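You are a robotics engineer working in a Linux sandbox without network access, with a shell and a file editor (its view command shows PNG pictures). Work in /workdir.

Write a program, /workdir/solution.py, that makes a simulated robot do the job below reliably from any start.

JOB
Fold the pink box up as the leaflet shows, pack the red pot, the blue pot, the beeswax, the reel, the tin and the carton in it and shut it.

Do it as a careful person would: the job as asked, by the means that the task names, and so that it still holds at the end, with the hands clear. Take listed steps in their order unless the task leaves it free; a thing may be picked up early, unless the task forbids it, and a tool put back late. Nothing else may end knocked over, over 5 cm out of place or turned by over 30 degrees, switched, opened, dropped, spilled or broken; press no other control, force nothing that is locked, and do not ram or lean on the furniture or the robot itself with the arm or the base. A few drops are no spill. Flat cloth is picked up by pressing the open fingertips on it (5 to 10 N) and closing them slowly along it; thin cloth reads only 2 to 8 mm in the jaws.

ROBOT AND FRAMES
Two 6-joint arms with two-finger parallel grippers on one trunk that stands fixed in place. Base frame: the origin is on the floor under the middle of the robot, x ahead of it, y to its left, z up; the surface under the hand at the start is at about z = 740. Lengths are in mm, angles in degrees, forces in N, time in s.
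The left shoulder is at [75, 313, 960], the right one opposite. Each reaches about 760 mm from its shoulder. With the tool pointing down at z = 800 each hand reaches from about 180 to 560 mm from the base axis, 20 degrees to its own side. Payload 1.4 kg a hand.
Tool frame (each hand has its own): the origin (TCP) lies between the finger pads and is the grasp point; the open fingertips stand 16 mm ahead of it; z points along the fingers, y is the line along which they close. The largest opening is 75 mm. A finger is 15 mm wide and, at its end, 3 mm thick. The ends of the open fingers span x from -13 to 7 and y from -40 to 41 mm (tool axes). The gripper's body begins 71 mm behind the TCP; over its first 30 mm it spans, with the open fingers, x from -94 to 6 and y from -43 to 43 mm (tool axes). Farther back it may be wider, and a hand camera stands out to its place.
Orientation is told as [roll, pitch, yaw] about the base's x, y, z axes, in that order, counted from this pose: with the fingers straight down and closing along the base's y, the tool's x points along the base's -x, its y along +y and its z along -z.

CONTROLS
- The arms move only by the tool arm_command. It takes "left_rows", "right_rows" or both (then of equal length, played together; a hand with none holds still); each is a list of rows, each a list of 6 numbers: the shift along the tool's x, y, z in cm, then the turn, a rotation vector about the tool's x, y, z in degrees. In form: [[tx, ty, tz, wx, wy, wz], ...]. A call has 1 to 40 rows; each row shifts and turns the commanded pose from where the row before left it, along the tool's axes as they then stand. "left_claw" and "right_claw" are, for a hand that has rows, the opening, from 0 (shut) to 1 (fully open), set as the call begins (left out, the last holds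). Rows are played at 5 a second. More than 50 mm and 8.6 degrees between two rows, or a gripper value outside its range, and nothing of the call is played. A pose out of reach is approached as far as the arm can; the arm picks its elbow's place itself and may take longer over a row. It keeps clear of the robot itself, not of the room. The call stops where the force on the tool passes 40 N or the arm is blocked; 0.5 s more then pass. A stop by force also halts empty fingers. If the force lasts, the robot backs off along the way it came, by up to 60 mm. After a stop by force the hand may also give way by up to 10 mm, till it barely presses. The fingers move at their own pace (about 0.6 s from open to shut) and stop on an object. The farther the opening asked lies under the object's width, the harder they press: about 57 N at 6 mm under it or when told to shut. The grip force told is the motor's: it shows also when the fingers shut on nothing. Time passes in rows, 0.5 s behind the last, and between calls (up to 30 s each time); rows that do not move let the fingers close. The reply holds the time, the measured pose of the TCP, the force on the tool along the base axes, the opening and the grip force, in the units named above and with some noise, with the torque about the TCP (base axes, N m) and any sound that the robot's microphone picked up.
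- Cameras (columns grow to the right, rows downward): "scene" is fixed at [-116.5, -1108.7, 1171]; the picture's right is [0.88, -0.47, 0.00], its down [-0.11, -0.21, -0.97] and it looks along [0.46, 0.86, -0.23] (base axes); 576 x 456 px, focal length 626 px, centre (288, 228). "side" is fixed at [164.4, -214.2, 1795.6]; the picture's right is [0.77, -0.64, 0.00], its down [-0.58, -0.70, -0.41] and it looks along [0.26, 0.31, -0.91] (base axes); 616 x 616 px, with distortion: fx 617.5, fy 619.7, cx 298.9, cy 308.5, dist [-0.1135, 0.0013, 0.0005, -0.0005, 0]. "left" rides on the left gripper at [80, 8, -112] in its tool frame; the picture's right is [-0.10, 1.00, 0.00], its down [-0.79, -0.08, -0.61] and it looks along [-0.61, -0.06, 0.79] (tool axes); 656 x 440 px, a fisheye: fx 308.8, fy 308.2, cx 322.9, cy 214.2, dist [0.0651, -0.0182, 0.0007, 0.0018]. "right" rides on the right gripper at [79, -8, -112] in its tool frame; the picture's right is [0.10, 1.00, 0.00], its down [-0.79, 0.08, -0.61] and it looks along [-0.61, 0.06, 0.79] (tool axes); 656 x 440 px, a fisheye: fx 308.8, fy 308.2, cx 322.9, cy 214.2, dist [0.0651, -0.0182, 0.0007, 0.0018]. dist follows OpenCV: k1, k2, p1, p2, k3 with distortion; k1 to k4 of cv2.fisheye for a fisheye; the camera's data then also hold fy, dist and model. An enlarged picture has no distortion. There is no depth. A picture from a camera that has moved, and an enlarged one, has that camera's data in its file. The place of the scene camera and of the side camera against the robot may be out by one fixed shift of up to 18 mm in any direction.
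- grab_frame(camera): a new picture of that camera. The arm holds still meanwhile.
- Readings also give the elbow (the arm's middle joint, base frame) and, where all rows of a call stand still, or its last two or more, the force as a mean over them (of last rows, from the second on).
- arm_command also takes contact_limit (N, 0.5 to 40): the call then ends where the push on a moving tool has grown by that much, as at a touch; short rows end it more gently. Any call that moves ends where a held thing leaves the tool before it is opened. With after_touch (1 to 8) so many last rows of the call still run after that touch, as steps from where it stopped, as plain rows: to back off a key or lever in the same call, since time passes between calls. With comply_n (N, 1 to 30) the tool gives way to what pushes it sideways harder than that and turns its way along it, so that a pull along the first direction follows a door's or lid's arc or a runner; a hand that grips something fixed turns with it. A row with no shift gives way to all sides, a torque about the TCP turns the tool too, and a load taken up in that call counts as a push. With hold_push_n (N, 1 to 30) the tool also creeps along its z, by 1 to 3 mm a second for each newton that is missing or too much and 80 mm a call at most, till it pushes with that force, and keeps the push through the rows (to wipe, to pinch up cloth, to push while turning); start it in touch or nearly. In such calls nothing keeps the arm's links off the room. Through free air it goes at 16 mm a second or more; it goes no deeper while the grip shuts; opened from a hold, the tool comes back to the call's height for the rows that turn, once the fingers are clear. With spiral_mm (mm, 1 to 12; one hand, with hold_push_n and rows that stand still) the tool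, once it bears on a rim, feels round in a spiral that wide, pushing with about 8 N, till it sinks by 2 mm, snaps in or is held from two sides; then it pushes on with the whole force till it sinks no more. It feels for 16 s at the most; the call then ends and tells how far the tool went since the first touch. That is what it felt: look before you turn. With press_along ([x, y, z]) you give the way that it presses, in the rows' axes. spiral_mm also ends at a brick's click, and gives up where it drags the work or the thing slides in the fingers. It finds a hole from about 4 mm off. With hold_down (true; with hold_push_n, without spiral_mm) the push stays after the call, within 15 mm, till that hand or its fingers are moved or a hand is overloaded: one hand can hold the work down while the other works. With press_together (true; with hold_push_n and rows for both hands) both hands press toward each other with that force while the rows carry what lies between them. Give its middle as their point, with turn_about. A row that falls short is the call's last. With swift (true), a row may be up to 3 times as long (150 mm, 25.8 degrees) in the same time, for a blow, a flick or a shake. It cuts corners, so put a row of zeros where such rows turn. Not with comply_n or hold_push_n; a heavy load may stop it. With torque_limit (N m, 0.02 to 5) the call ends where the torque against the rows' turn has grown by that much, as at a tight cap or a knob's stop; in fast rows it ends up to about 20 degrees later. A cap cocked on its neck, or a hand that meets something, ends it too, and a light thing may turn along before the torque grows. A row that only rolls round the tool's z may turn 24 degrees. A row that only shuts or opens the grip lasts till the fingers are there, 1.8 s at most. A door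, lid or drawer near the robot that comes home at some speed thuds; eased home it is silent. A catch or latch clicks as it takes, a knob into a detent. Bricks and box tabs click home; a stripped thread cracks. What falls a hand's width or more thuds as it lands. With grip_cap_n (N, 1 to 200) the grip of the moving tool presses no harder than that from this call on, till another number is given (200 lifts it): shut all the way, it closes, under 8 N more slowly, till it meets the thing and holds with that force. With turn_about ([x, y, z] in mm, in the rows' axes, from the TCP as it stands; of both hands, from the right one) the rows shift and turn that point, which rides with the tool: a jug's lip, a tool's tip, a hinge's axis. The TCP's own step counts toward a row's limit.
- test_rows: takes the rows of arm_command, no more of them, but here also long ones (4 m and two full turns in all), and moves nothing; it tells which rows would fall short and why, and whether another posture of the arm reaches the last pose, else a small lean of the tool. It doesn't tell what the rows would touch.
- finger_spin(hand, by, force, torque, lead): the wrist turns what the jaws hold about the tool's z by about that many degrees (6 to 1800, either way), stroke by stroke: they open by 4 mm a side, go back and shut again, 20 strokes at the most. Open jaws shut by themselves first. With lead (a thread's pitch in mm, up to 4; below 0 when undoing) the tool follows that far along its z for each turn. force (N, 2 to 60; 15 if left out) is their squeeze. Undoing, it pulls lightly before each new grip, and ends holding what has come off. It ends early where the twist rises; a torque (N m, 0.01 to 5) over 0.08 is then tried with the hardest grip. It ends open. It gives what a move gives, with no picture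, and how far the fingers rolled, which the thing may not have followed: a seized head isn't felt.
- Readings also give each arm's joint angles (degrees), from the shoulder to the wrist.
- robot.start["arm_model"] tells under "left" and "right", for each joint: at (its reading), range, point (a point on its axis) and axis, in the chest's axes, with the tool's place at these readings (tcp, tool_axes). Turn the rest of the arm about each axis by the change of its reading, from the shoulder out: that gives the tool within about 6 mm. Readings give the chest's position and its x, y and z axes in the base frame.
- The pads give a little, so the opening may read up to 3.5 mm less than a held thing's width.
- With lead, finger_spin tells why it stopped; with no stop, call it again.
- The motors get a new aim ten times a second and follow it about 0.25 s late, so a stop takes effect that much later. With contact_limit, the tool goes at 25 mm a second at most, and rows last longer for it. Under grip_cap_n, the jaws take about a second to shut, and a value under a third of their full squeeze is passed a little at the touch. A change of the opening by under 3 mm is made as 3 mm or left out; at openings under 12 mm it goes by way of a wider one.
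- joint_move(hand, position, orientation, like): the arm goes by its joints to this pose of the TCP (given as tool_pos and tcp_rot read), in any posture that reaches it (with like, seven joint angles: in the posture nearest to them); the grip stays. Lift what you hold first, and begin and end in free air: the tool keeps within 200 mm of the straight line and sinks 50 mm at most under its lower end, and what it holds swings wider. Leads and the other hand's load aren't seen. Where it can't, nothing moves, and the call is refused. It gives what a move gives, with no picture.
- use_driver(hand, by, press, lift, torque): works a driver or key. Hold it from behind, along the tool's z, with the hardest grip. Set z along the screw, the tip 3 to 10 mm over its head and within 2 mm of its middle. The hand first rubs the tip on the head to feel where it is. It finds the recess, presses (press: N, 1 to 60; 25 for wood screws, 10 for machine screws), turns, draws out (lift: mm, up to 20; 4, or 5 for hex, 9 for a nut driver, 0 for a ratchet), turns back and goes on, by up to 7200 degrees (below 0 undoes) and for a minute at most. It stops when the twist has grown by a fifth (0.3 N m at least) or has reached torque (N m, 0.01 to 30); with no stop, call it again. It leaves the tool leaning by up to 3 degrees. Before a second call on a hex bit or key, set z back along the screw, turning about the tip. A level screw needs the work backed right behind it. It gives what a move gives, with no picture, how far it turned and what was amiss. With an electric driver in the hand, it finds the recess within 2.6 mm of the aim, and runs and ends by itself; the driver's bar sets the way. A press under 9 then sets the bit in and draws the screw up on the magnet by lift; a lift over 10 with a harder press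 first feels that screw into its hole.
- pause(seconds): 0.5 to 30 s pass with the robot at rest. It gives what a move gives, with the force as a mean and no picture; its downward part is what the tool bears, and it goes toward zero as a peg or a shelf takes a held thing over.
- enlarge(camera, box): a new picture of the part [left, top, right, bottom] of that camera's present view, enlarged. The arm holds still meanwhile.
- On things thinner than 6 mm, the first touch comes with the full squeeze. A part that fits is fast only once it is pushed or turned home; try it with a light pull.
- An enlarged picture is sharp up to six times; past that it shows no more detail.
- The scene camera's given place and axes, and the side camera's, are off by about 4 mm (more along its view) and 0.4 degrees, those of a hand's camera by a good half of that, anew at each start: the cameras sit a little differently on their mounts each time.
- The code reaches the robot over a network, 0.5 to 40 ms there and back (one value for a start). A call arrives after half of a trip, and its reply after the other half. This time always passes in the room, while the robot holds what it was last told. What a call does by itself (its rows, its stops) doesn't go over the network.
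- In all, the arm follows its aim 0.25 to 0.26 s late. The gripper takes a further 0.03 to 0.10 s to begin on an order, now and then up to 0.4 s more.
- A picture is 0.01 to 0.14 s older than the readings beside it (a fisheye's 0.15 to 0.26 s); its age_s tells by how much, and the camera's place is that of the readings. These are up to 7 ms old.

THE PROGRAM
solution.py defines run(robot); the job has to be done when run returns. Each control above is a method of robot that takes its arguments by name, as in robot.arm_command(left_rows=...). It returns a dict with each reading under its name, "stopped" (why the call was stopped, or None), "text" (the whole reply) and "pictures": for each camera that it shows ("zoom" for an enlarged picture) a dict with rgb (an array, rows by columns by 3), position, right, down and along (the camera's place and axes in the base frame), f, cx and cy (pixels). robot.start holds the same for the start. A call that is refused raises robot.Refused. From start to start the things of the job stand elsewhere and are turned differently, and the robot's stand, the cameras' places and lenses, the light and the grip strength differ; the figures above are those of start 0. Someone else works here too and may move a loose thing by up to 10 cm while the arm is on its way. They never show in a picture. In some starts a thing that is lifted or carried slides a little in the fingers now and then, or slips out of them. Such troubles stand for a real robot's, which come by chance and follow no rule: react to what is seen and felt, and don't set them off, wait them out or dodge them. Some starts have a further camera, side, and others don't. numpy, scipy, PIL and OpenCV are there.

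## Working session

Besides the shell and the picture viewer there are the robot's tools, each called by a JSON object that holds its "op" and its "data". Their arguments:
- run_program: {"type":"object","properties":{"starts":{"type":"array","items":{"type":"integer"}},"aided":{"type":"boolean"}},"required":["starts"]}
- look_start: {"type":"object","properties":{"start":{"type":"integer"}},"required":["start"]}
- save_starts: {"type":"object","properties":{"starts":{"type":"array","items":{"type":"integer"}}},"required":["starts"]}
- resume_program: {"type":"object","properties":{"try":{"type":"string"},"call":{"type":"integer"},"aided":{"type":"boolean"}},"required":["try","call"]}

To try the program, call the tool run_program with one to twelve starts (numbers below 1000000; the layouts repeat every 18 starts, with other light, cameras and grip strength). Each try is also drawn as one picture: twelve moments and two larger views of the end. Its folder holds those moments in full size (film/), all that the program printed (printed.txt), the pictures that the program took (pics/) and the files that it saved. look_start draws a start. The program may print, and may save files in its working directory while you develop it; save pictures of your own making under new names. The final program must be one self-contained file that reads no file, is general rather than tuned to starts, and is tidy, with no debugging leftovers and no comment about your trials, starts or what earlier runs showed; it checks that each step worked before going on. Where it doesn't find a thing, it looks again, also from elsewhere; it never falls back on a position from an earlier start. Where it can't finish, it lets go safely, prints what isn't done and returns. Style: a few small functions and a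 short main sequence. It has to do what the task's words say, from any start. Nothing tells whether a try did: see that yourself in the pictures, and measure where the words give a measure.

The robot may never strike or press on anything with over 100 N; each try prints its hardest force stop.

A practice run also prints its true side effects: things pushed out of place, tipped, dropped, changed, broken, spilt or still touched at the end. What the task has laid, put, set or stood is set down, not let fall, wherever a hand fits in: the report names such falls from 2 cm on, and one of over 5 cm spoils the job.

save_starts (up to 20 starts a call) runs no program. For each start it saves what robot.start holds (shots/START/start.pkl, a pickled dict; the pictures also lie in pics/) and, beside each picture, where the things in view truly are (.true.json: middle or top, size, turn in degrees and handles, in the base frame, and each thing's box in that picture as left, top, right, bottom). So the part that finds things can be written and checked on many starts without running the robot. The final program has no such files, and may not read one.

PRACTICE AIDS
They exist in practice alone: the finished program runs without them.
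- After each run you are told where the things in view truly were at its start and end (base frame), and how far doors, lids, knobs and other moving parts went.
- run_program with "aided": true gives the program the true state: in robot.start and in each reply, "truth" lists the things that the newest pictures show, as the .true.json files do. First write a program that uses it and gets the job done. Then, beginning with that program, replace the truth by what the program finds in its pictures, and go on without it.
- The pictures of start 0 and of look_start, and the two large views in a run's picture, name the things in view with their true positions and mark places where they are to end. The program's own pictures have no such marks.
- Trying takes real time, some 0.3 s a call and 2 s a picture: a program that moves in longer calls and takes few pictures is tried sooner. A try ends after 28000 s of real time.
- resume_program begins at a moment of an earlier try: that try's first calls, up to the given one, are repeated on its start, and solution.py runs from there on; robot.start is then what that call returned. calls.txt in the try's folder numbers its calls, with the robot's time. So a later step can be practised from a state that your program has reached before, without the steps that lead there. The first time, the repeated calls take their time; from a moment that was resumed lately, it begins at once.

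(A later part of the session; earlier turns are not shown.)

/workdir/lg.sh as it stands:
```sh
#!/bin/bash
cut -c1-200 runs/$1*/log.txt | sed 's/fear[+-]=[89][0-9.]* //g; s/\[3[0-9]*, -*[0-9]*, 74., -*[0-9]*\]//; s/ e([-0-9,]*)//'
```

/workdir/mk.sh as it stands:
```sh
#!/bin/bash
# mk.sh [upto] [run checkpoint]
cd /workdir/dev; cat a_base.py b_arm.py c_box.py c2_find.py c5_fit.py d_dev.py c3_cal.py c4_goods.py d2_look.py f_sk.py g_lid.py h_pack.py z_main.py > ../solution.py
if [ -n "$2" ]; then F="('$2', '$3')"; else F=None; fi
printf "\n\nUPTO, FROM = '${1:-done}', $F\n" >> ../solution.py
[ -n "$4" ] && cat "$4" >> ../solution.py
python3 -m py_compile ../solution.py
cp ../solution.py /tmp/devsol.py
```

{"op": "resume_program", "data": {"try": "136_start159", "call": 443, "aided": true}}

```text
start 159: the program ran to its end; ended at 976 s after 18 calls; force stops 0; side effects: none; picture: runs/139_start159/film.png
truly, at the start (base frame, mm): pink box middle [404.0, 57.0, 741.0], turned 10.0 degrees; red pot middle [595.0, -12.0, 751.0], turned 144.0 degrees; pink box inside top [404.0, 58.0, 743.0], turned 10.0 degrees; blue pot middle [632.0, 244.0, 751.0], turned -16.0 degrees; beeswax middle [653.0, -191.0, 749.0], turned 149.0 degrees; reel middle [719.0, 375.0, 750.0], turned -98.0 degrees; tin middle [609.0, -107.0, 749.0], turned 29.0 degrees; carton middle [610.0, 83.0, 750.0], turned 93.0 degrees; pink box left front ear middle [325.0, -67.0, 741.0], turned to -0.0 degrees (shut 90.0, open 0.0); pink box wall top middle [428.0, -74.0, 741.0], turned to -0.0 degrees (shut 90.0, open 0.0); pink box inner wall middle [433.0, -101.0, 741.0], turned to 0.0 degrees (shut 90.0, open 0.0); pink box front wall middle [423.0, -47.0, 741.0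], turned to -0.0 degrees (shut 90.0, open 0.0); pink box left side middle [305.0, 38.0, 741.0], turned to -0.0 degrees (shut 90.0, open 0.0); pink box left lid wing middle [278.0, 246.0, 741.0], turned to 0.0 degrees (shut 90.0, open 0.0); pink box lid middle [367.0, 259.0, 741.0], turned to 0.0 degrees (shut 90.0, open 0.0); pink box back wall middle [385.0, 161.0, 741.0], turned to -0.0 degrees (shut 90.0, open 0.0)
truly, at the end (base frame, mm): pink box middle [395.0, -34.0, 741.0], turned -1.0 degrees; red pot middle [392.0, -170.0, 751.0], turned 138.0 degrees; pink box inside top [395.0, -32.0, 743.0], turned -1.0 degrees; blue pot middle [319.0, -192.0, 751.0], turned -73.0 degrees; beeswax middle [454.0, -206.0, 749.0], turned 156.0 degrees; reel middle [515.0, -157.0, 750.0], turned -151.0 degrees; tin middle [609.0, -107.0, 749.0], turned 29.0 degrees; carton middle [528.0, -85.0, 750.0], turned 78.0 degrees; pink box wall top middle [395.0, -112.0, 790.0], turned to 88.7 degrees (shut 90.0, open 0.0); pink box inner wall middle [395.0, -108.0, 766.0], turned to 90.4 degrees (shut 90.0, open 0.0); pink box front wall middle [395.0, -116.0, 766.0], turned to 89.4 degrees (shut 90.0, open 0.0); pink box right front ear middle [442.0, -113.0, 766.0], turned to 89.6 degrees (shut 90.0, open 0.0); pink box left front ear middle [348.0, -112.0, 765.0], turned to 89.6 degrees (shut 90.0, open 0.0); pink box right side middle [472.0, -34.0, 766.0], turned to 89.2 degrees (shut 90.0, open 0.0); pink box left side middle [319.0, -33.0, 766.0], turned to 90.2 degrees (shut 90.0, open 0.0); pink box left back ear middle [347.0, 44.0, 765.0], turned to 91.3 degrees (shut 90.0, open 0.0)
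truly, parts that move: pink box left front ear turns from 90 (shut) to 0 (open) degrees: -0 at the start, -75.7 to 172.1 on the way, 89.6 at the end; pink box wall top turns from 90 (shut) to 0 (open) degrees: -0 at the start, -1 to 98.2 on the way, 88.7 at the end; pink box inner wall turns from 90 (shut) to 0 (open) degrees: 0 at the start, 0 to 110.1 on the way, 90.4 at the end; pink box front wall turns from 90 (shut) to 0 (open) degrees: -0 at the start, -0.3 to 90.9 on the way, 89.4 at the end; pink box left side turns from 90 (shut) to 0 (open) degrees: -0 at the start, -0 to 160.6 on the way, 90.2 at the end; pink box left lid wing turns from 90 (shut) to 0 (open) degrees: 0 at the start, 0 to 0.7 on the way, 0.4 at the end; pink box lid turns from 90 (shut) to 0 (open) degrees: 0 at the start, -0.3 to 0.2 on the way, -0.2 at the end; pink box back wall turns from 90 (shut) to 0 (open) degrees: -0 at the start, -0.8 to 0.8 on the way, 0.1 at the end
```

```bash
cd /workdir && ./lg.sh 139 | head -40; ./lg.sh 139 | tail -3
```

```text
parked left (np.float64(3.9043968962703137), np.float64(0.3229389630666429))
   anchor right 6.4 1.2 True
parked right (np.float64(2.565263200161144), np.float64(0.4946563942403168))
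   carton 0.47 [ 265.8 -133.5] 144 was [ 263.8 -134. ] (array([ 265.4, -133.2,  750. ]), -35.0, 0)
took carton left 414 32 l (-120,-102,6) d(4,-1,1) F(1,-3,-1) o48.6 g23 |  side+=89.2
down True l (131,-52,6) d(-1,-2,1) F(1,-1,-1) o48.6 g23 |  
   look 2 t=976 wrong=0.025 (387,-35,-0) (395,-34,741,-1,0) 
gathered
down True l (131,-52,6) d(-1,-2,1) F(1,-1,-1) o48.6 g23 |  
   look 2 t=976 wrong=0.025 (387,-35,-0) (395,-34,741,-1,0) 
gathered
```

```bash
cd /workdir && ./mk.sh && cp -r dev dev_bak_140
```

```text
(no output)
```

{"op": "run_program", "data": {"starts": [159,161,162,163,164,165,166,167,168,169,170,171], "aided": true}}

```text
start 159: the program ran to its end; ended at 1426 s after 739 calls; force stops 0; side effects: none; picture: runs/140_start159/film.png
truly, at the start (base frame, mm): pink box middle [404.0, 57.0, 741.0], turned 10.0 degrees; red pot middle [595.0, -12.0, 751.0], turned 144.0 degrees; pink box inside top [404.0, 58.0, 743.0], turned 10.0 degrees; blue pot middle [632.0, 244.0, 751.0], turned -16.0 degrees; beeswax middle [653.0, -191.0, 749.0], turned 149.0 degrees; reel middle [719.0, 375.0, 750.0], turned -98.0 degrees; tin middle [609.0, -107.0, 749.0], turned 29.0 degrees; carton middle [610.0, 83.0, 750.0], turned 93.0 degrees; pink box left front ear middle [325.0, -67.0, 741.0], turned to -0.0 degrees (shut 90.0, open 0.0); pink box wall top middle [428.0, -74.0, 741.0], turned to -0.0 degrees (shut 90.0, open 0.0); pink box inner wall middle [433.0, -101.0, 741.0], turned to 0.0 degrees (shut 90.0, open 0.0); pink box front wall middle [423.0, -47.0, 741.0], turned to -0.0 degrees (shut 90.0, open 0.0); pink box left side middle [305.0, 38.0, 741.0], turned to -0.0 degrees (shut 90.0, open 0.0); pink box left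 lid wing middle [278.0, 246.0, 741.0], turned to 0.0 degrees (shut 90.0, open 0.0); pink box lid middle [367.0, 259.0, 741.0], turned to 0.0 degrees (shut 90.0, open 0.0); pink box back wall middle [385.0, 161.0, 741.0], turned to -0.0 degrees (shut 90.0, open 0.0)
truly, at the end (base frame, mm): pink box middle [407.0, -29.0, 741.0], turned 0.0 degrees; red pot middle [441.0, 19.0, 754.0], turned -154.0 degrees; pink box inside top [407.0, -27.0, 743.0], turned 0.0 degrees; blue pot middle [380.0, 23.0, 754.0], turned -34.0 degrees; beeswax middle [380.0, -18.0, 752.0], turned -121.0 degrees; reel middle [432.0, -24.0, 753.0], turned -78.0 degrees; tin middle [445.0, -65.0, 752.0], turned 99.0 degrees; carton middle [383.0, -62.0, 753.0], turned 180.0 degrees; pink box lid middle [407.0, -22.0, 786.0], turned to 94.8 degrees (shut 90.0, open 0.0); pink box left lid wing middle [336.0, -25.0, 768.0], turned to 93.5 degrees (shut 90.0, open 0.0); pink box left side middle [330.0, -29.0, 766.0], turned to 89.7 degrees (shut 90.0, open 0.0); pink box wall top middle [407.0, -108.0, 790.0], turned to 87.0 degrees (shut 90.0, open 0.0); pink box left back ear middle [357.0, 49.0, 766.0], turned to 89.7 degrees (shut 90.0, open 0.0); pink box left front ear middle [360.0, -108.0, 766.0], turned to 89.6 degrees (shut 90.0, open 0.0); pink box inner wall middle [407.0, -104.0, 766.0], turned to 92.1 degrees (shut 90.0, open 0.0); pink box back wall middle [407.0, 53.0, 766.0], turned to 87.6 degrees (shut 90.0, open 0.0)
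truly, parts that move: pink box left front ear turns from 90 (shut) to 0 (open) degrees: -0 at the start, -74.2 to 172.1 on the way, 89.6 at the end; pink box wall top turns from 90 (shut) to 0 (open) degrees: -0 at the start, -0.5 to 98.1 on the way, 87 at the end; pink box inner wall turns from 90 (shut) to 0 (open) degrees: 0 at the start, 0 to 108 on the way, 92.1 at the end; pink box front wall turns from 90 (shut) to 0 (open) degrees: -0 at the start, -0.3 to 90.6 on the way, 89.4 at the end; pink box left side turns from 90 (shut) to 0 (open) degrees: -0 at the start, -0 to 160.4 on the way, 89.7 at the end; pink box left lid wing turns from 90 (shut) to 0 (open) degrees: 0 at the start, 0 to 172 on the way, 93.5 at the end; pink box lid turns from 90 (shut) to 0 (open) degrees: 0 at the start, -0.6 to 94.8 on the way, 94.8 at the end; pink box back wall turns from 90 (shut) to 0 (open) degrees: -0 at the start, -0.2 to 90.6 on the way, 87.6 at the end

start 161: the program ran to its end; ended at 1331 s after 714 calls; force stops 0; side effects: none; picture: runs/140_start161/film.png
truly, at the start (base frame, mm): pink box middle [349.0, -269.0, 741.0], turned 24.0 degrees; red pot middle [406.0, 26.0, 751.0], turned -104.0 degrees; pink box inside top [348.0, -267.0, 743.0], turned 24.0 degrees; blue pot middle [499.0, -97.0, 751.0], turned 158.0 degrees; beeswax middle [435.0, -55.0, 749.0], turned 82.0 degrees; reel middle [482.0, 64.0, 750.0], turned -45.0 degrees; tin middle [568.0, -268.0, 749.0], turned -70.0 degrees; carton middle [557.0, -331.0, 750.0], turned 164.0 degrees; purple t-shirt middle [347.0, 519.0, 765.0], its own corners (two of the hem, then the upper outer ends) [[280.0, 517.0, 742.0], [346.0, 494.0, 767.0], [324.0, 599.0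, 741.0], [326.0, 441.0, 741.0]], the middle of its top edge [417.0, 591.0, 741.0], 20% lying open; pink box back wall middle [306.0, -172.0, 741.0], turned to -0.0 degrees (shut 90.0, open 0.0); pink box left side middle [257.0, -309.0, 741.0], turned to -0.0 degrees (shut 90.0, open 0.0); pink box left back ear middle [215.0, -213.0, 741.0], turned to 0.0 degrees (shut 90.0, open 0.0); pink box right side middle [441.0, -228.0, 741.0], turned to -0.0 degrees (shut 90.0, open 0.0); pink box right back ear middle [399.0, -132.0, 741.0], turned to 0.0 degrees (shut 90.0, open 0.0); pink box front wall middle [391.0, -366.0, 741.0], turned to -0.0 degrees (shut 90.0, open 0.0); pink box left front ear middle [300.0, -408.0, 741.0], turned to -0.0 degrees (shut 90.0, open 0.0)
truly, at the end (base frame, mm): pink box middle [396.0, -31.0, 741.0], turned 0.0 degrees; red pot middle [428.0, 20.0, 754.0], turned -58.0 degrees; pink box inside top [396.0, -29.0, 743.0], turned 0.0 degrees; blue pot middle [369.0, 17.0, 754.0], turned -135.0 degrees; beeswax middle [366.0, -23.0, 752.0], turned 120.0 degrees; reel middle [420.0, -21.0, 753.0], turned -39.0 degrees; tin middle [432.0, -65.0, 752.0], turned 17.0 degrees; carton middle [373.0, -61.0, 753.0], turned -180.0 degrees; pink box lid middle [396.0, -23.0, 786.0], turned to 94.9 degrees (shut 90.0, open 0.0); purple t-shirt middle [347.0, 519.0, 765.0], its own corners (two of the hem, then the upper outer ends) [[280.0, 517.0, 742.0], [346.0, 494.0, 767.0], [324.0, 599.0, 741.0], [326.0, 441.0, 741.0]], the middle of its top edge [417.0, 591.0, 741.0], 20% lying open; pink box left lid wing middle [325.0, -26.0, 768.0], turned to 92.7 degrees (shut 90.0, open 0.0); pink box wall top middle [396.0, -109.0, 790.0], turned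 to 87.2 degrees (shut 90.0, open 0.0); pink box left side middle [319.0, -31.0, 766.0], turned to 89.7 degrees (shut 90.0, open 0.0); pink box left back ear middle [345.0, 48.0, 766.0], turned to 89.4 degrees (shut 90.0, open 0.0); pink box left front ear middle [349.0, -109.0, 766.0], turned to 89.6 degrees (shut 90.0, open 0.0); pink box inner wall middle [396.0, -105.0, 766.0], turned to 91.9 degrees (shut 90.0, open 0.0)
truly, parts that move: pink box back wall turns from 90 (shut) to 0 (open) degrees: -0 at the start, -0.5 to 90.6 on the way, 87.5 at the end; pink box left side turns from 90 (shut) to 0 (open) degrees: -0 at the start, -0 to 160.9 on the way, 89.7 at the end; pink box left back ear turns from 90 (shut) to 0 (open) degrees: 0 at the start, -77.6 to 172.1 on the way, 89.4 at the end; pink box right side turns from 90 (shut) to 0 (open) degrees: -0 at the start, -0 to 148.7 on the way, 90.1 at the end; pink box right back ear turns from 90 (shut) to 0 (open) degrees: 0 at the start, -31.2 to 172.1 on the way, 89.5 at the end; pink box front wall turns from 90 (shut) to 0 (open) degrees: -0 at the start, -0.2 to 90.6 on the way, 89.4 at the end; pink box left front ear turns from 90 (shut) to 0 (open) degrees: -0 at the start, -77.6 to 172.1 on the way, 89.6 at the end; pink box right lid wing turns from 90 (shut) to 0 (open) degrees: 0 at the start, 0 to 172 on the way, 95.4 at the end

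start 162: the program ran to its end; ended at 1415 s after 738 calls; force stops 0; side effects: none; picture: runs/140_start162/film.png
truly, at the start (base frame, mm): pink box middle [386.0, -24.0, 741.0], turned 5.0 degrees; red pot middle [537.0, 235.0, 751.0], turned -177.0 degrees; pink box inside top [386.0, -22.0, 743.0], turned 5.0 degrees; blue pot middle [512.0, 352.0, 751.0], turned 20.0 degrees; beeswax middle [591.0, -194.0, 749.0], turned 19.0 degrees; reel middle [608.0, 58.0, 750.0], turned 126.0 degrees; tin middle [535.0, 51.0, 749.0], turned -180.0 degrees; carton middle [607.0, -77.0, 750.0], turned 64.0 degrees; pink box lid flap middle [360.0, 277.0, 741.0], turned to 0.0 degrees (shut 90.0, open 0.0); pink box lid middle [368.0, 182.0, 741.0], turned to 0.0 degrees (shut 90.0, open 0.0); pink box left lid wing middle [278.0, 177.0, 741.0], turned to 0.0 degrees (shut 90.0, open 0.0); pink box right lid wing middle [458.0, 193.0, 741.0], turned to 0.0 degrees (shut 90.0, open 0.0); pink box left front ear middle [295.0, -139.0, 741.0], turned to -0.0 degrees (shut 90.0, open 0.0); pink box back wall middle [377.0, 82.0, 741.0], turned to -0.0 degrees (shut 90.0, open 0.0); pink box front wall middle [395.0, -129.0, 741.0], turned to -0.0 degrees (shut 90.0, open 0.0); pink box left side middle [286.0, -32.0, 741.0], turned to -0.0 degrees (shut 90.0, open 0.0)
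truly, at the end (base frame, mm): pink box middle [398.0, -37.0, 741.0], turned 0.0 degrees; red pot middle [432.0, 12.0, 754.0], turned -156.0 degrees; pink box inside top [398.0, -36.0, 743.0], turned 0.0 degrees; beeswax middle [368.0, -29.0, 752.0], turned 98.0 degrees; reel middle [424.0, -34.0, 753.0], turned 172.0 degrees; tin middle [436.0, -74.0, 752.0], turned -125.0 degrees; carton middle [377.0, -73.0, 753.0], turned 180.0 degrees; pink box lid middle [398.0, -30.0, 786.0], turned to 94.9 degrees (shut 90.0, open 0.0); pink box left lid wing middle [327.0, -33.0, 768.0], turned to 93.4 degrees (shut 90.0, open 0.0); pink box left side middle [321.0, -37.0, 766.0], turned to 89.6 degrees (shut 90.0, open 0.0); pink box wall top middle [398.0, -116.0, 790.0], turned to 86.8 degrees (shut 90.0, open 0.0); pink box left back ear middle [348.0, 41.0, 766.0], turned to 89.8 degrees (shut 90.0, open 0.0); pink box left front ear middle [351.0, -116.0, 766.0], turned to 89.6 degrees (shut 90.0, open 0.0); pink box back wall middle [398.0, 45.0, 766.0], turned to 87.6 degrees (shut 90.0, open 0.0); pink box inner wall middle [398.0, -112.0, 766.0], turned to 92.6 degrees (shut 90.0, open 0.0); pink box lid flap middle [398.0, -108.0, 763.0], turned to 84.5 degrees (shut 90.0, open 0.0)
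truly, parts that move: pink box lid flap turns from 90 (shut) to 0 (open) degrees: 0 at the start, 0 to 114.3 on the way, 84.5 at the end; pink box lid turns from 90 (shut) to 0 (open) degrees: 0 at the start, -0.7 to 94.9 on the way, 94.9 at the end; pink box left lid wing turns from 90 (shut) to 0 (open) degrees: 0 at the start, 0 to 172 on the way, 93.4 at the end; pink box right lid wing turns from 90 (shut) to 0 (open) degrees: 0 at the start, 0 to 172 on the way, 94.2 at the end; pink box left front ear turns from 90 (shut) to 0 (open) degrees: -0 at the start, -55.2 to 172.1 on the way, 89.6 at the end; pink box back wall turns from 90 (shut) to 0 (open) degrees: -0 at the start, -0.4 to 90.5 on the way, 87.6 at the end; pink box front wall turns from 90 (shut) to 0 (open) degrees: -0 at the start, -0.3 to 90.6 on the way, 89.4 at the end; pink box left side turns from 90 (shut) to 0 (open) degrees: -0 at the start, -0 to 155.1 on the way, 89.6 at the end

start 163: the program ran to its end; ended at 1396 s after 733 calls; force stops 0; side effects: none; picture: runs/140_start163/film.png
truly, at the start (base frame, mm): pink box middle [385.0, -34.0, 741.0], turned -15.0 degrees; red pot middle [639.0, 81.0, 751.0], turned -147.0 degrees; pink box inside top [386.0, -32.0, 743.0], turned -15.0 degrees; blue pot middle [632.0, -15.0, 751.0], turned 95.0 degrees; beeswax middle [605.0, -109.0, 749.0], turned 114.0 degrees; reel middle [597.0, 172.0, 750.0], turned -11.0 degrees; tin middle [530.0, -170.0, 749.0], turned 162.0 degrees; carton middle [640.0, -225.0, 750.0], turned 173.0 degrees; pink box inner wall middle [344.0, -188.0, 741.0], turned to 0.0 degrees (shut 90.0, open 0.0); pink box wall top middle [351.0, -162.0, 741.0], turned to -0.0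 degrees (shut 90.0, open 0.0); pink box front wall middle [358.0, -136.0, 741.0], turned to -0.0 degrees (shut 90.0, open 0.0); pink box right front ear middle [454.0, -164.0, 741.0], turned to -0.0 degrees (shut 90.0, open 0.0); pink box left front ear middle [260.0, -111.0, 741.0], turned to -0.0 degrees (shut 90.0, open 0.0); pink box right side middle [482.0, -60.0, 741.0], turned to -0.0 degrees (shut 90.0, open 0.0); pink box left side middle [288.0, -8.0, 741.0], turned to -0.0 degrees (shut 90.0, open 0.0); purple t-shirt middle [447.0, 619.0, 765.0], its own corners (two of the hem, then the upper outer ends) [[380.0, 617.0, 742.0], [446.0, 594.0, 767.0], [424.0, 699.0, 741.0], [426.0, 541.0, 741.0]], the middle of its top edge [517.0, 691.0, 741.0], 20% lying open
truly, at the end (base frame, mm): pink box middle [378.0, -38.0, 741.0], turned -4.0 degrees; red pot middle [413.0, 11.0, 754.0], turned -146.0 degrees; pink box inside top [378.0, -36.0, 743.0], turned -4.0 degrees; blue pot middle [352.0, 18.0, 754.0], turned 154.0 degrees; beeswax middle [345.0, -27.0, 752.0], turned 179.0 degrees; reel middle [402.0, -32.0, 753.0], turned 39.0 degrees; tin middle [412.0, -74.0, 752.0], turned -126.0 degrees; carton middle [349.0, -67.0, 753.0], turned -4.0 degrees; pink box lid middle [378.0, -31.0, 786.0], turned to 94.9 degrees (shut 90.0, open 0.0); pink box left lid wing middle [307.0, -28.0, 768.0], turned to 93.4 degrees (shut 90.0, open 0.0); pink box left side middle [301.0, -33.0, 766.0], turned to 89.7 degrees (shut 90.0, open 0.0); pink box wall top middle [372.0, -116.0, 790.0], turned to 87.7 degrees (shut 90.0, open 0.0); pink box left back ear middle [333.0, 44.0, 766.0], turned to 89.6 degrees (shut 90.0, open 0.0); pink box left front ear middle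 [325.0, -113.0, 766.0], turned to 89.6 degrees (shut 90.0, open 0.0); pink box inner wall middle [373.0, -112.0, 766.0], turned to 91.4 degrees (shut 90.0, open 0.0); pink box lid flap middle [373.0, -108.0, 763.0], turned to 84.8 degrees (shut 90.0, open 0.0)
truly, parts that move: pink box inner wall turns from 90 (shut) to 0 (open) degrees: 0 at the start, 0 to 109.8 on the way, 91.4 at the end; pink box wall top turns from 90 (shut) to 0 (open) degrees: -0 at the start, -0.5 to 98 on the way, 87.7 at the end; pink box front wall turns from 90 (shut) to 0 (open) degrees: -0 at the start, -0.2 to 90.6 on the way, 89.4 at the end; pink box right front ear turns from 90 (shut) to 0 (open) degrees: -0 at the start, -37.2 to 172.1 on the way, 89.6 at the end; pink box left front ear turns from 90 (shut) to 0 (open) degrees: -0 at the start, -75.8 to 172.1 on the way, 89.6 at the end; pink box right side turns from 90 (shut) to 0 (open) degrees: -0 at the start, -0 to 149 on the way, 90.2 at the end; pink box left side turns from 90 (shut) to 0 (open) degrees: -0 at the start, -0 to 160.6 on the way, 89.7 at the end; pink box left back ear turns from 90 (shut) to 0 (open) degrees: 0 at the start, -75.8 to 172.1 on the way, 89.6 at the end

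start 164: the program ran to its end; ended at 1436 s after 747 calls; force stops 0; side effects: none; picture: runs/140_start164/film.png
truly, at the start (base frame, mm): pink box middle [446.0, -51.0, 741.0], turned -13.0 degrees; red pot middle [702.0, 137.0, 751.0], turned 158.0 degrees; pink box inside top [446.0, -49.0, 743.0], turned -13.0 degrees; blue pot middle [625.0, -87.0, 751.0], turned 131.0 degrees; beeswax middle [581.0, -231.0, 749.0], turned 137.0 degrees; reel middle [727.0, -65.0, 750.0], turned 64.0 degrees; tin middle [650.0, -266.0, 749.0], turned -176.0 degrees; carton middle [575.0, -318.0, 750.0], turned 4.0 degrees; pink box inner wall middle [409.0, -207.0, 741.0], turned to 0.0 degrees (shut 90.0, open 0.0); pink box left front ear middle [323.0, -133.0, 741.0], turned to -0.0 degrees (shut 90.0, open 0.0); pink box wall top middle [416.0, -180.0, 741.0], turned to -0.0 degrees (shut 90.0, open 0.0); pink box front wall middle [422.0, -154.0, 741.0], turned to -0.0 degrees (shut 90.0, open 0.0); pink box left side middle [348.0, -28.0, 741.0], turned to -0.0 degrees (shut 90.0, open 0.0); pink box right front ear middle [519.0, -178.0, 741.0], turned to -0.0 degrees (shut 90.0, open 0.0); purple t-shirt middle [497.0, 569.0, 765.0], its own corners (two of the hem, then the upper outer ends) [[430.0, 567.0, 742.0], [496.0, 544.0, 767.0], [474.0, 649.0, 741.0], [476.0, 491.0, 741.0]], the middle of its top edge [567.0, 642.0, 741.0], 20% lying open; pink box left lid wing middle [405.0, 174.0, 741.0], turned to 0.0 degrees (shut 90.0, open 0.0)
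truly, at the end (base frame, mm): pink box middle [397.0, -27.0, 741.0], turned 0.0 degrees; red pot middle [431.0, 21.0, 754.0], turned 156.0 degrees; pink box inside top [397.0, -26.0, 743.0], turned 0.0 degrees; blue pot middle [370.0, 23.0, 754.0], turned -158.0 degrees; beeswax middle [369.0, -20.0, 752.0], turned -132.0 degrees; reel middle [423.0, -26.0, 753.0], turned 136.0 degrees; tin middle [434.0, -68.0, 752.0], turned -90.0 degrees; carton middle [372.0, -58.0, 753.0], turned -179.0 degrees; pink box lid middle [397.0, -20.0, 786.0], turned to 94.8 degrees (shut 90.0, open 0.0); pink box left lid wing middle [326.0, -23.0, 768.0], turned to 93.3 degrees (shut 90.0, open 0.0); pink box wall top middle [398.0, -106.0, 790.0], turned to 86.5 degrees (shut 90.0, open 0.0); pink box left side middle [321.0, -28.0, 766.0], turned to 89.6 degrees (shut 90.0, open 0.0); pink box left back ear middle [348.0, 51.0, 766.0], turned to 89.5 degrees (shut 90.0, open 0.0); pink box left front ear middle [350.0, -106.0, 766.0], turned to 89.6 degrees (shut 90.0, open 0.0); pink box inner wall middle [398.0, -102.0, 766.0], turned to 92.7 degrees (shut 90.0, open 0.0); pink box lid flap middle [398.0, -98.0, 764.0], turned to 84.9 degrees (shut 90.0, open 0.0)
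truly, parts that move: pink box inner wall turns from 90 (shut) to 0 (open) degrees: 0 at the start, 0 to 110 on the way, 92.7 at the end; pink box left front ear turns from 90 (shut) to 0 (open) degrees: -0 at the start, -72.1 to 172.1 on the way, 89.6 at the end; pink box wall top turns from 90 (shut) to 0 (open) degrees: -0 at the start, -1 to 97.4 on the way, 86.5 at the end; pink box front wall turns from 90 (shut) to 0 (open) degrees: -0 at the start, -0.3 to 90.6 on the way, 89.4 at the end; pink box left side turns from 90 (shut) to 0 (open) degrees: -0 at the start, -0 to 160 on the way, 89.6 at the end; pink box right front ear turns from 90 (shut) to 0 (open) degrees: -0 at the start, -37.5 to 172.1 on the way, 89.6 at the end; pink box left lid wing turns from 90 (shut) to 0 (open) degrees: 0 at the start, 0 to 172 on the way, 93.3 at the end; pink box left back ear turns from 90 (shut) to 0 (open) degrees: 0 at the start, -72.1 to 172.1 on the way, 89.5 at the end

start 165: the program ran to its end; ended at 1470 s after 767 calls; force stops 1, the hardest at 40 N; side effects: none; picture: runs/140_start165/film.png
truly, at the start (base frame, mm): pink box middle [401.0, 26.0, 741.0], turned 29.0 degrees; red pot middle [600.0, 359.0, 751.0], turned -87.0 degrees; pink box inside top [400.0, 27.0, 743.0], turned 29.0 degrees; blue pot middle [676.0, 117.0, 751.0], turned 113.0 degrees; beeswax middle [611.0, -129.0, 749.0], turned -129.0 degrees; reel middle [589.0, 82.0, 750.0], turned 80.0 degrees; tin middle [605.0, 295.0, 749.0], turned 70.0 degrees; carton middle [639.0, -10.0, 750.0], turned -139.0 degrees; purple t-shirt middle [447.0, 719.0, 765.0], its own corners (two of the hem, then the upper outer ends) [[380.0, 717.0, 742.0], [446.0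, 694.0, 767.0], [424.0, 799.0, 741.0], [426.0, 641.0, 741.0]], the middle of its top edge [517.0, 791.0, 741.0], 20% lying open; teal peg bar middle [436.0, -478.0, 753.0], turned -87.0 degrees; pink peg bar middle [486.0, -482.0, 753.0], turned 88.0 degrees; pink box lid flap middle [255.0, 290.0, 741.0], turned to 0.0 degrees (shut 90.0, open 0.0); pink peg bar middle [536.0, -478.0, 753.0], turned -89.0 degrees; pink box right lid wing middle [379.0, 253.0, 741.0], turned to 0.0 degrees (shut 90.0, open 0.0); yellow peg bar middle [586.0, -482.0, 753.0], turned -87.0 degrees; pink box left front ear middle [364.0, -117.0, 741.0], turned to -0.0 degrees (shut 90.0, open 0.0)
truly, at the end (base frame, mm): pink box middle [392.0, -47.0, 741.0], turned -2.0 degrees; red pot middle [426.0, 2.0, 754.0], turned -114.0 degrees; pink box inside top [392.0, -45.0, 743.0], turned -2.0 degrees; blue pot middle [364.0, 6.0, 754.0], turned 99.0 degrees; beeswax middle [360.0, -33.0, 752.0], turned -59.0 degrees; reel middle [417.0, -39.0, 753.0], turned 140.0 degrees; tin middle [427.0, -79.0, 752.0], turned 23.0 degrees; carton middle [365.0, -71.0, 753.0], turned 177.0 degrees; pink box lid middle [392.0, -40.0, 786.0], turned to 94.7 degrees (shut 90.0, open 0.0); pink box left lid wing middle [321.0, -39.0, 768.0], turned to 93.3 degrees (shut 90.0, open 0.0); pink box left side middle [315.0, -43.0, 766.0], turned to 89.8 degrees (shut 90.0, open 0.0); pink box wall top middle [388.0, -125.0, 790.0], turned to 89.3 degrees (shut 90.0, open 0.0); pink box left back ear middle [345.0, 34.0, 766.0], turned to 89.5 degrees (shut 90.0, open 0.0); pink box left front ear middle [341.0, -123.0, 766.0], turned to 89.6 degrees (shut 90.0, open 0.0); pink box back wall middle [395.0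, 36.0, 766.0], turned to 87.6 degrees (shut 90.0, open 0.0); pink box inner wall middle [388.0, -122.0, 766.0], turned to 91.2 degrees (shut 90.0, open 0.0)
truly, parts that move: pink box lid flap turns from 90 (shut) to 0 (open) degrees: 0 at the start, 0 to 111.8 on the way, 83.4 at the end; pink box right lid wing turns from 90 (shut) to 0 (open) degrees: 0 at the start, 0 to 172 on the way, 93.7 at the end; pink box left front ear turns from 90 (shut) to 0 (open) degrees: -0 at the start, -72.5 to 172.1 on the way, 89.6 at the end; pink box lid turns from 90 (shut) to 0 (open) degrees: -0 at the start, -0.7 to 94.7 on the way, 94.7 at the end; pink box left side turns from 90 (shut) to 0 (open) degrees: -0 at the start, -0 to 160 on the way, 89.8 at the end; pink box back wall turns from 90 (shut) to 0 (open) degrees: -0 at the start, -0.4 to 90.6 on the way, 87.6 at the end; pink box left lid wing turns from 90 (shut) to 0 (open) degrees: 0 at the start, 0 to 172 on the way, 93.3 at the end; pink box left back ear turns from 90 (shut) to 0 (open) degrees: 0 at the start, -72.5 to 172.1 on the way, 89.5 at the end

start 166: the program ran to its end; ended at 1293 s after 676 calls; force stops 0; side effects: none; picture: runs/140_start166/film.png
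truly, at the start (base frame, mm): pink box middle [369.0, -75.0, 741.0], turned -10.0 degrees; red pot middle [560.0, 60.0, 751.0], turned -143.0 degrees; pink box inside top [369.0, -74.0, 743.0], turned -10.0 degrees; blue pot middle [561.0, -37.0, 751.0], turned -4.0 degrees; beeswax middle [541.0, -313.0, 749.0], turned 22.0 degrees; reel middle [577.0, 238.0, 750.0], turned 22.0 degrees; tin middle [576.0, -145.0, 749.0], turned -73.0 degrees; carton middle [666.0, -89.0, 750.0], turned -138.0 degrees; pink box wall top middle [346.0, -207.0, 741.0], turned to -0.0 degrees (shut 90.0, open 0.0); pink box front wall middle [351.0, -180.0, 741.0], turned to -0.0 degrees (shut 90.0, open 0.0); pink box inner wall middle [341.0, -233.0, 741.0], turned to 0.0 degrees (shut 90.0, open 0.0); pink box left front ear middle [251.0, -164.0, 741.0], turned to -0.0 degrees (shut 90.0, open 0.0); pink box right front ear middle [450.0, -199.0, 741.0], turned to -0.0 degrees (shut 90.0, open 0.0); pink box left side middle [270.0, -58.0, 741.0], turned to -0.0 degrees (shut 90.0, open 0.0); pink box right side middle [468.0, -93.0, 741.0], turned to -0.0 degrees (shut 90.0, open 0.0); pink box left back ear middle [288.0, 45.0, 741.0], turned to 0.0 degrees (shut 90.0, open 0.0)
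truly, at the end (base frame, mm): pink box middle [385.0, -34.0, 741.0], turned 0.0 degrees; red pot middle [421.0, 15.0, 754.0], turned -105.0 degrees; pink box inside top [385.0, -32.0, 743.0], turned 0.0 degrees; blue pot middle [359.0, 20.0, 754.0], turned 59.0 degrees; beeswax middle [356.0, -27.0, 752.0], turned 114.0 degrees; reel middle [413.0, -27.0, 753.0], turned 8.0 degrees; tin middle [423.0, -69.0, 752.0], turned 1.0 degrees; carton middle [362.0, -67.0, 753.0], turned 1.0 degrees; pink box lid middle [385.0, -27.0, 786.0], turned to 94.9 degrees (shut 90.0, open 0.0); pink box left lid wing middle [314.0, -29.0, 768.0], turned to 93.2 degrees (shut 90.0, open 0.0); pink box wall top middle [385.0, -112.0, 790.0], turned to 87.5 degrees (shut 90.0, open 0.0); pink box left side middle [309.0, -33.0, 766.0], turned to 89.6 degrees (shut 90.0, open 0.0); pink box left back ear middle [336.0, 45.0, 766.0], turned to 89.6 degrees (shut 90.0, open 0.0); pink box left front ear middle [338.0, -112.0, 766.0], turned to 89.6 degrees (shut 90.0, open 0.0); pink box inner wall middle [385.0, -109.0, 766.0], turned to 91.6 degrees (shut 90.0, open 0.0); pink box lid flap middle [385.0, -104.0, 763.0], turned to 84.8 degrees (shut 90.0, open 0.0)
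truly, parts that move: pink box wall top turns from 90 (shut) to 0 (open) degrees: -0 at the start, -0 to 97.4 on the way, 87.5 at the end; pink box front wall turns from 90 (shut) to 0 (open) degrees: -0 at the start, -0.2 to 90.6 on the way, 89.4 at the end; pink box inner wall turns from 90 (shut) to 0 (open) degrees: 0 at the start, 0 to 104.7 on the way, 91.6 at the end; pink box left front ear turns from 90 (shut) to 0 (open) degrees: -0 at the start, -74 to 172.1 on the way, 89.6 at the end; pink box right front ear turns from 90 (shut) to 0 (open) degrees: -0 at the start, -36.4 to 172.1 on the way, 89.6 at the end; pink box left side turns from 90 (shut) to 0 (open) degrees: -0 at the start, -0 to 160.3 on the way, 89.6 at the end; pink box right side turns from 90 (shut) to 0 (open) degrees: -0 at the start, -0 to 148.8 on the way, 89.1 at the end; pink box left back ear turns from 90 (shut) to 0 (open) degrees: 0 at the start, -74 to 172.1 on the way, 89.6 at the end

start 167: the program ran to its end; ended at 1355 s after 707 calls; force stops 0; side effects: none; picture: runs/140_start167/film.png
truly, at the start (base frame, mm): pink box middle [372.0, 26.0, 741.0], turned -12.0 degrees; red pot middle [597.0, 183.0, 751.0], turned -40.0 degrees; pink box inside top [372.0, 28.0, 743.0], turned -12.0 degrees; blue pot middle [603.0, 39.0, 751.0], turned 51.0 degrees; beeswax middle [510.0, -207.0, 749.0], turned 157.0 degrees; reel middle [564.0, 111.0, 750.0], turned 7.0 degrees; tin middle [611.0, -105.0, 749.0], turned -166.0 degrees; carton middle [537.0, -111.0, 750.0], turned -169.0 degrees; purple t-shirt middle [397.0, 669.0, 765.0], its own corners (two of the hem, then the upper outer ends) [[330.0, 667.0, 742.0], [396.0, 644.0, 767.0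], [374.0, 749.0, 741.0], [376.0, 591.0, 741.0]], the middle of its top edge [467.0, 741.0, 741.0], 20% lying open; teal peg bar middle [386.0, -528.0, 753.0], turned -87.0 degrees; pink box lid flap middle [433.0, 322.0, 741.0], turned to 0.0 degrees (shut 90.0, open 0.0); pink peg bar middle [436.0, -532.0, 753.0], turned 88.0 degrees; pink box left lid wing middle [326.0, 250.0, 741.0], turned to 0.0 degrees (shut 90.0, open 0.0); pink peg bar middle [486.0, -528.0, 753.0], turned -89.0 degrees; pink box lid middle [414.0, 228.0, 741.0], turned to 0.0 degrees (shut 90.0, open 0.0); yellow peg bar middle [536.0, -532.0, 753.0], turned -87.0 degrees
truly, at the end (base frame, mm): pink box middle [391.0, -42.0, 741.0], turned 0.0 degrees; red pot middle [420.0, 8.0, 754.0], turned -15.0 degrees; pink box inside top [391.0, -40.0, 743.0], turned 0.0 degrees; blue pot middle [359.0, 8.0, 754.0], turned 99.0 degrees; beeswax middle [357.0, -30.0, 752.0], turned -124.0 degrees; reel middle [413.0, -33.0, 753.0], turned -67.0 degrees; tin middle [425.0, -72.0, 752.0], turned -96.0 degrees; carton middle [364.0, -68.0, 753.0], turned -180.0 degrees; pink box lid middle [391.0, -35.0, 786.0], turned to 94.9 degrees (shut 90.0, open 0.0); pink box left lid wing middle [320.0, -37.0, 768.0], turned to 93.3 degrees (shut 90.0, open 0.0); pink box left side middle [314.0, -42.0, 766.0], turned to 89.7 degrees (shut 90.0, open 0.0); pink box wall top middle [391.0, -120.0, 790.0], turned to 87.3 degrees (shut 90.0, open 0.0); pink box left back ear middle [341.0, 36.0, 766.0], turned to 89.8 degrees (shut 90.0, open 0.0); pink box left front ear middle [344.0, -121.0, 766.0], turned to 89.6 degrees (shut 90.0, open 0.0); pink box back wall middle [390.0, 41.0, 766.0], turned to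 87.6 degrees (shut 90.0, open 0.0); pink box inner wall middle [391.0, -117.0, 766.0], turned to 91.8 degrees (shut 90.0, open 0.0)
truly, parts that move: pink box lid flap turns from 90 (shut) to 0 (open) degrees: 0 at the start, 0 to 113.9 on the way, 84.8 at the end; pink box left lid wing turns from 90 (shut) to 0 (open) degrees: 0 at the start, 0 to 172 on the way, 93.3 at the end; pink box lid turns from 90 (shut) to 0 (open) degrees: 0 at the start, -0.6 to 94.9 on the way, 94.9 at the end; pink box left back ear turns from 90 (shut) to 0 (open) degrees: 0 at the start, -73.6 to 172.1 on the way, 89.8 at the end; pink box wall top turns from 90 (shut) to 0 (open) degrees: -0 at the start, -0.1 to 97.4 on the way, 87.3 at the end; pink box inner wall turns from 90 (shut) to 0 (open) degrees: 0 at the start, 0 to 109.3 on the way, 91.8 at the end; pink box front wall turns from 90 (shut) to 0 (open) degrees: -0 at the start, -0.2 to 90.6 on the way, 89.4 at the end; pink box left front ear turns from 90 (shut) to 0 (open) degrees: -0 at the start, -73.6 to 172.1 on the way, 89.6 at the end

start 168: the program ran to its end; ended at 1318 s after 702 calls; force stops 0; side effects: none; picture: runs/140_start168/film.png
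truly, at the start (base frame, mm): pink box middle [391.0, -122.0, 741.0], turned 20.0 degrees; red pot middle [603.0, -155.0, 751.0], turned -132.0 degrees; pink box inside top [390.0, -120.0, 743.0], turned 20.0 degrees; blue pot middle [656.0, -3.0, 751.0], turned -93.0 degrees; beeswax middle [564.0, -310.0, 749.0], turned 87.0 degrees; reel middle [617.0, 156.0, 750.0], turned 88.0 degrees; tin middle [617.0, -226.0, 749.0], turned 75.0 degrees; carton middle [563.0, -53.0, 750.0], turned -70.0 degrees; pink box left front ear middle [333.0, -257.0, 741.0], turned to -0.0 degrees (shut 90.0, open 0.0); pink box left side middle [296.0, -156.0, 741.0], turned to -0.0 degrees (shut 90.0, open 0.0); pink box front wall middle [427.0, -221.0, 741.0], turned to -0.0 degrees (shut 90.0, open 0.0); pink box wall top middle [436.0, -247.0, 741.0], turned to -0.0 degrees (shut 90.0, open 0.0); pink box inner wall middle [446.0, -272.0, 741.0], turned to 0.0 degrees (shut 90.0, open 0.0); pink box left back ear middle [261.0, -57.0, 741.0], turned to 0.0 degrees (shut 90.0, open 0.0); pink box right front ear middle [522.0, -188.0, 741.0], turned to -0.0 degrees (shut 90.0, open 0.0); pink box back wall middle [355.0, -22.0, 741.0], turned to -0.0 degrees (shut 90.0, open 0.0)
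truly, at the end (base frame, mm): pink box middle [395.0, -43.0, 741.0], turned 1.0 degrees; red pot middle [423.0, 7.0, 754.0], turned -56.0 degrees; pink box inside top [395.0, -41.0, 743.0], turned 1.0 degrees; blue pot middle [365.0, 9.0, 754.0], turned -27.0 degrees; beeswax middle [363.0, -30.0, 752.0], turned 112.0 degrees; reel middle [418.0, -36.0, 753.0], turned 83.0 degrees; tin middle [432.0, -74.0, 752.0], turned 159.0 degrees; carton middle [370.0, -72.0, 753.0], turned 2.0 degrees; pink box lid middle [395.0, -36.0, 786.0], turned to 94.8 degrees (shut 90.0, open 0.0); pink box left lid wing middle [324.0, -40.0, 768.0], turned to 92.8 degrees (shut 90.0, open 0.0); pink box wall top middle [397.0, -121.0, 790.0], turned to 87.4 degrees (shut 90.0, open 0.0); pink box left side middle [318.0, -45.0, 766.0], turned to 89.7 degrees (shut 90.0, open 0.0); pink box left back ear middle [343.0, 34.0, 766.0], turned to 89.8 degrees (shut 90.0, open 0.0); pink box left front ear middle [349.0, -122.0, 766.0], turned to 89.6 degrees (shut 90.0, open 0.0); pink box inner wall middle [397.0, -117.0, 766.0], turned to 91.7 degrees (shut 90.0, open 0.0); pink box lid flap middle [397.0, -113.0, 764.0], turned to 84.8 degrees (shut 90.0, open 0.0)
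truly, parts that move: pink box left front ear turns from 90 (shut) to 0 (open) degrees: -0 at the start, -67.3 to 172.1 on the way, 89.6 at the end; pink box left side turns from 90 (shut) to 0 (open) degrees: -0 at the start, -0 to 158.7 on the way, 89.7 at the end; pink box front wall turns from 90 (shut) to 0 (open) degrees: -0 at the start, -0.3 to 90.6 on the way, 89.4 at the end; pink box wall top turns from 90 (shut) to 0 (open) degrees: -0 at the start, -0.8 to 97.3 on the way, 87.4 at the end; pink box inner wall turns from 90 (shut) to 0 (open) degrees: 0 at the start, 0 to 111.5 on the way, 91.7 at the end; pink box left back ear turns from 90 (shut) to 0 (open) degrees: 0 at the start, -67.2 to 172.1 on the way, 89.8 at the end; pink box right front ear turns from 90 (shut) to 0 (open) degrees: -0 at the start, -38.9 to 172.1 on the way, 89.6 at the end; pink box back wall turns from 90 (shut) to 0 (open) degrees: -0 at the start, -0.6 to 90.6 on the way, 90.5 at the end

start 169: the program ran to its end; ended at 1389 s after 716 calls; force stops 0; side effects: none; picture: runs/140_start169/film.png
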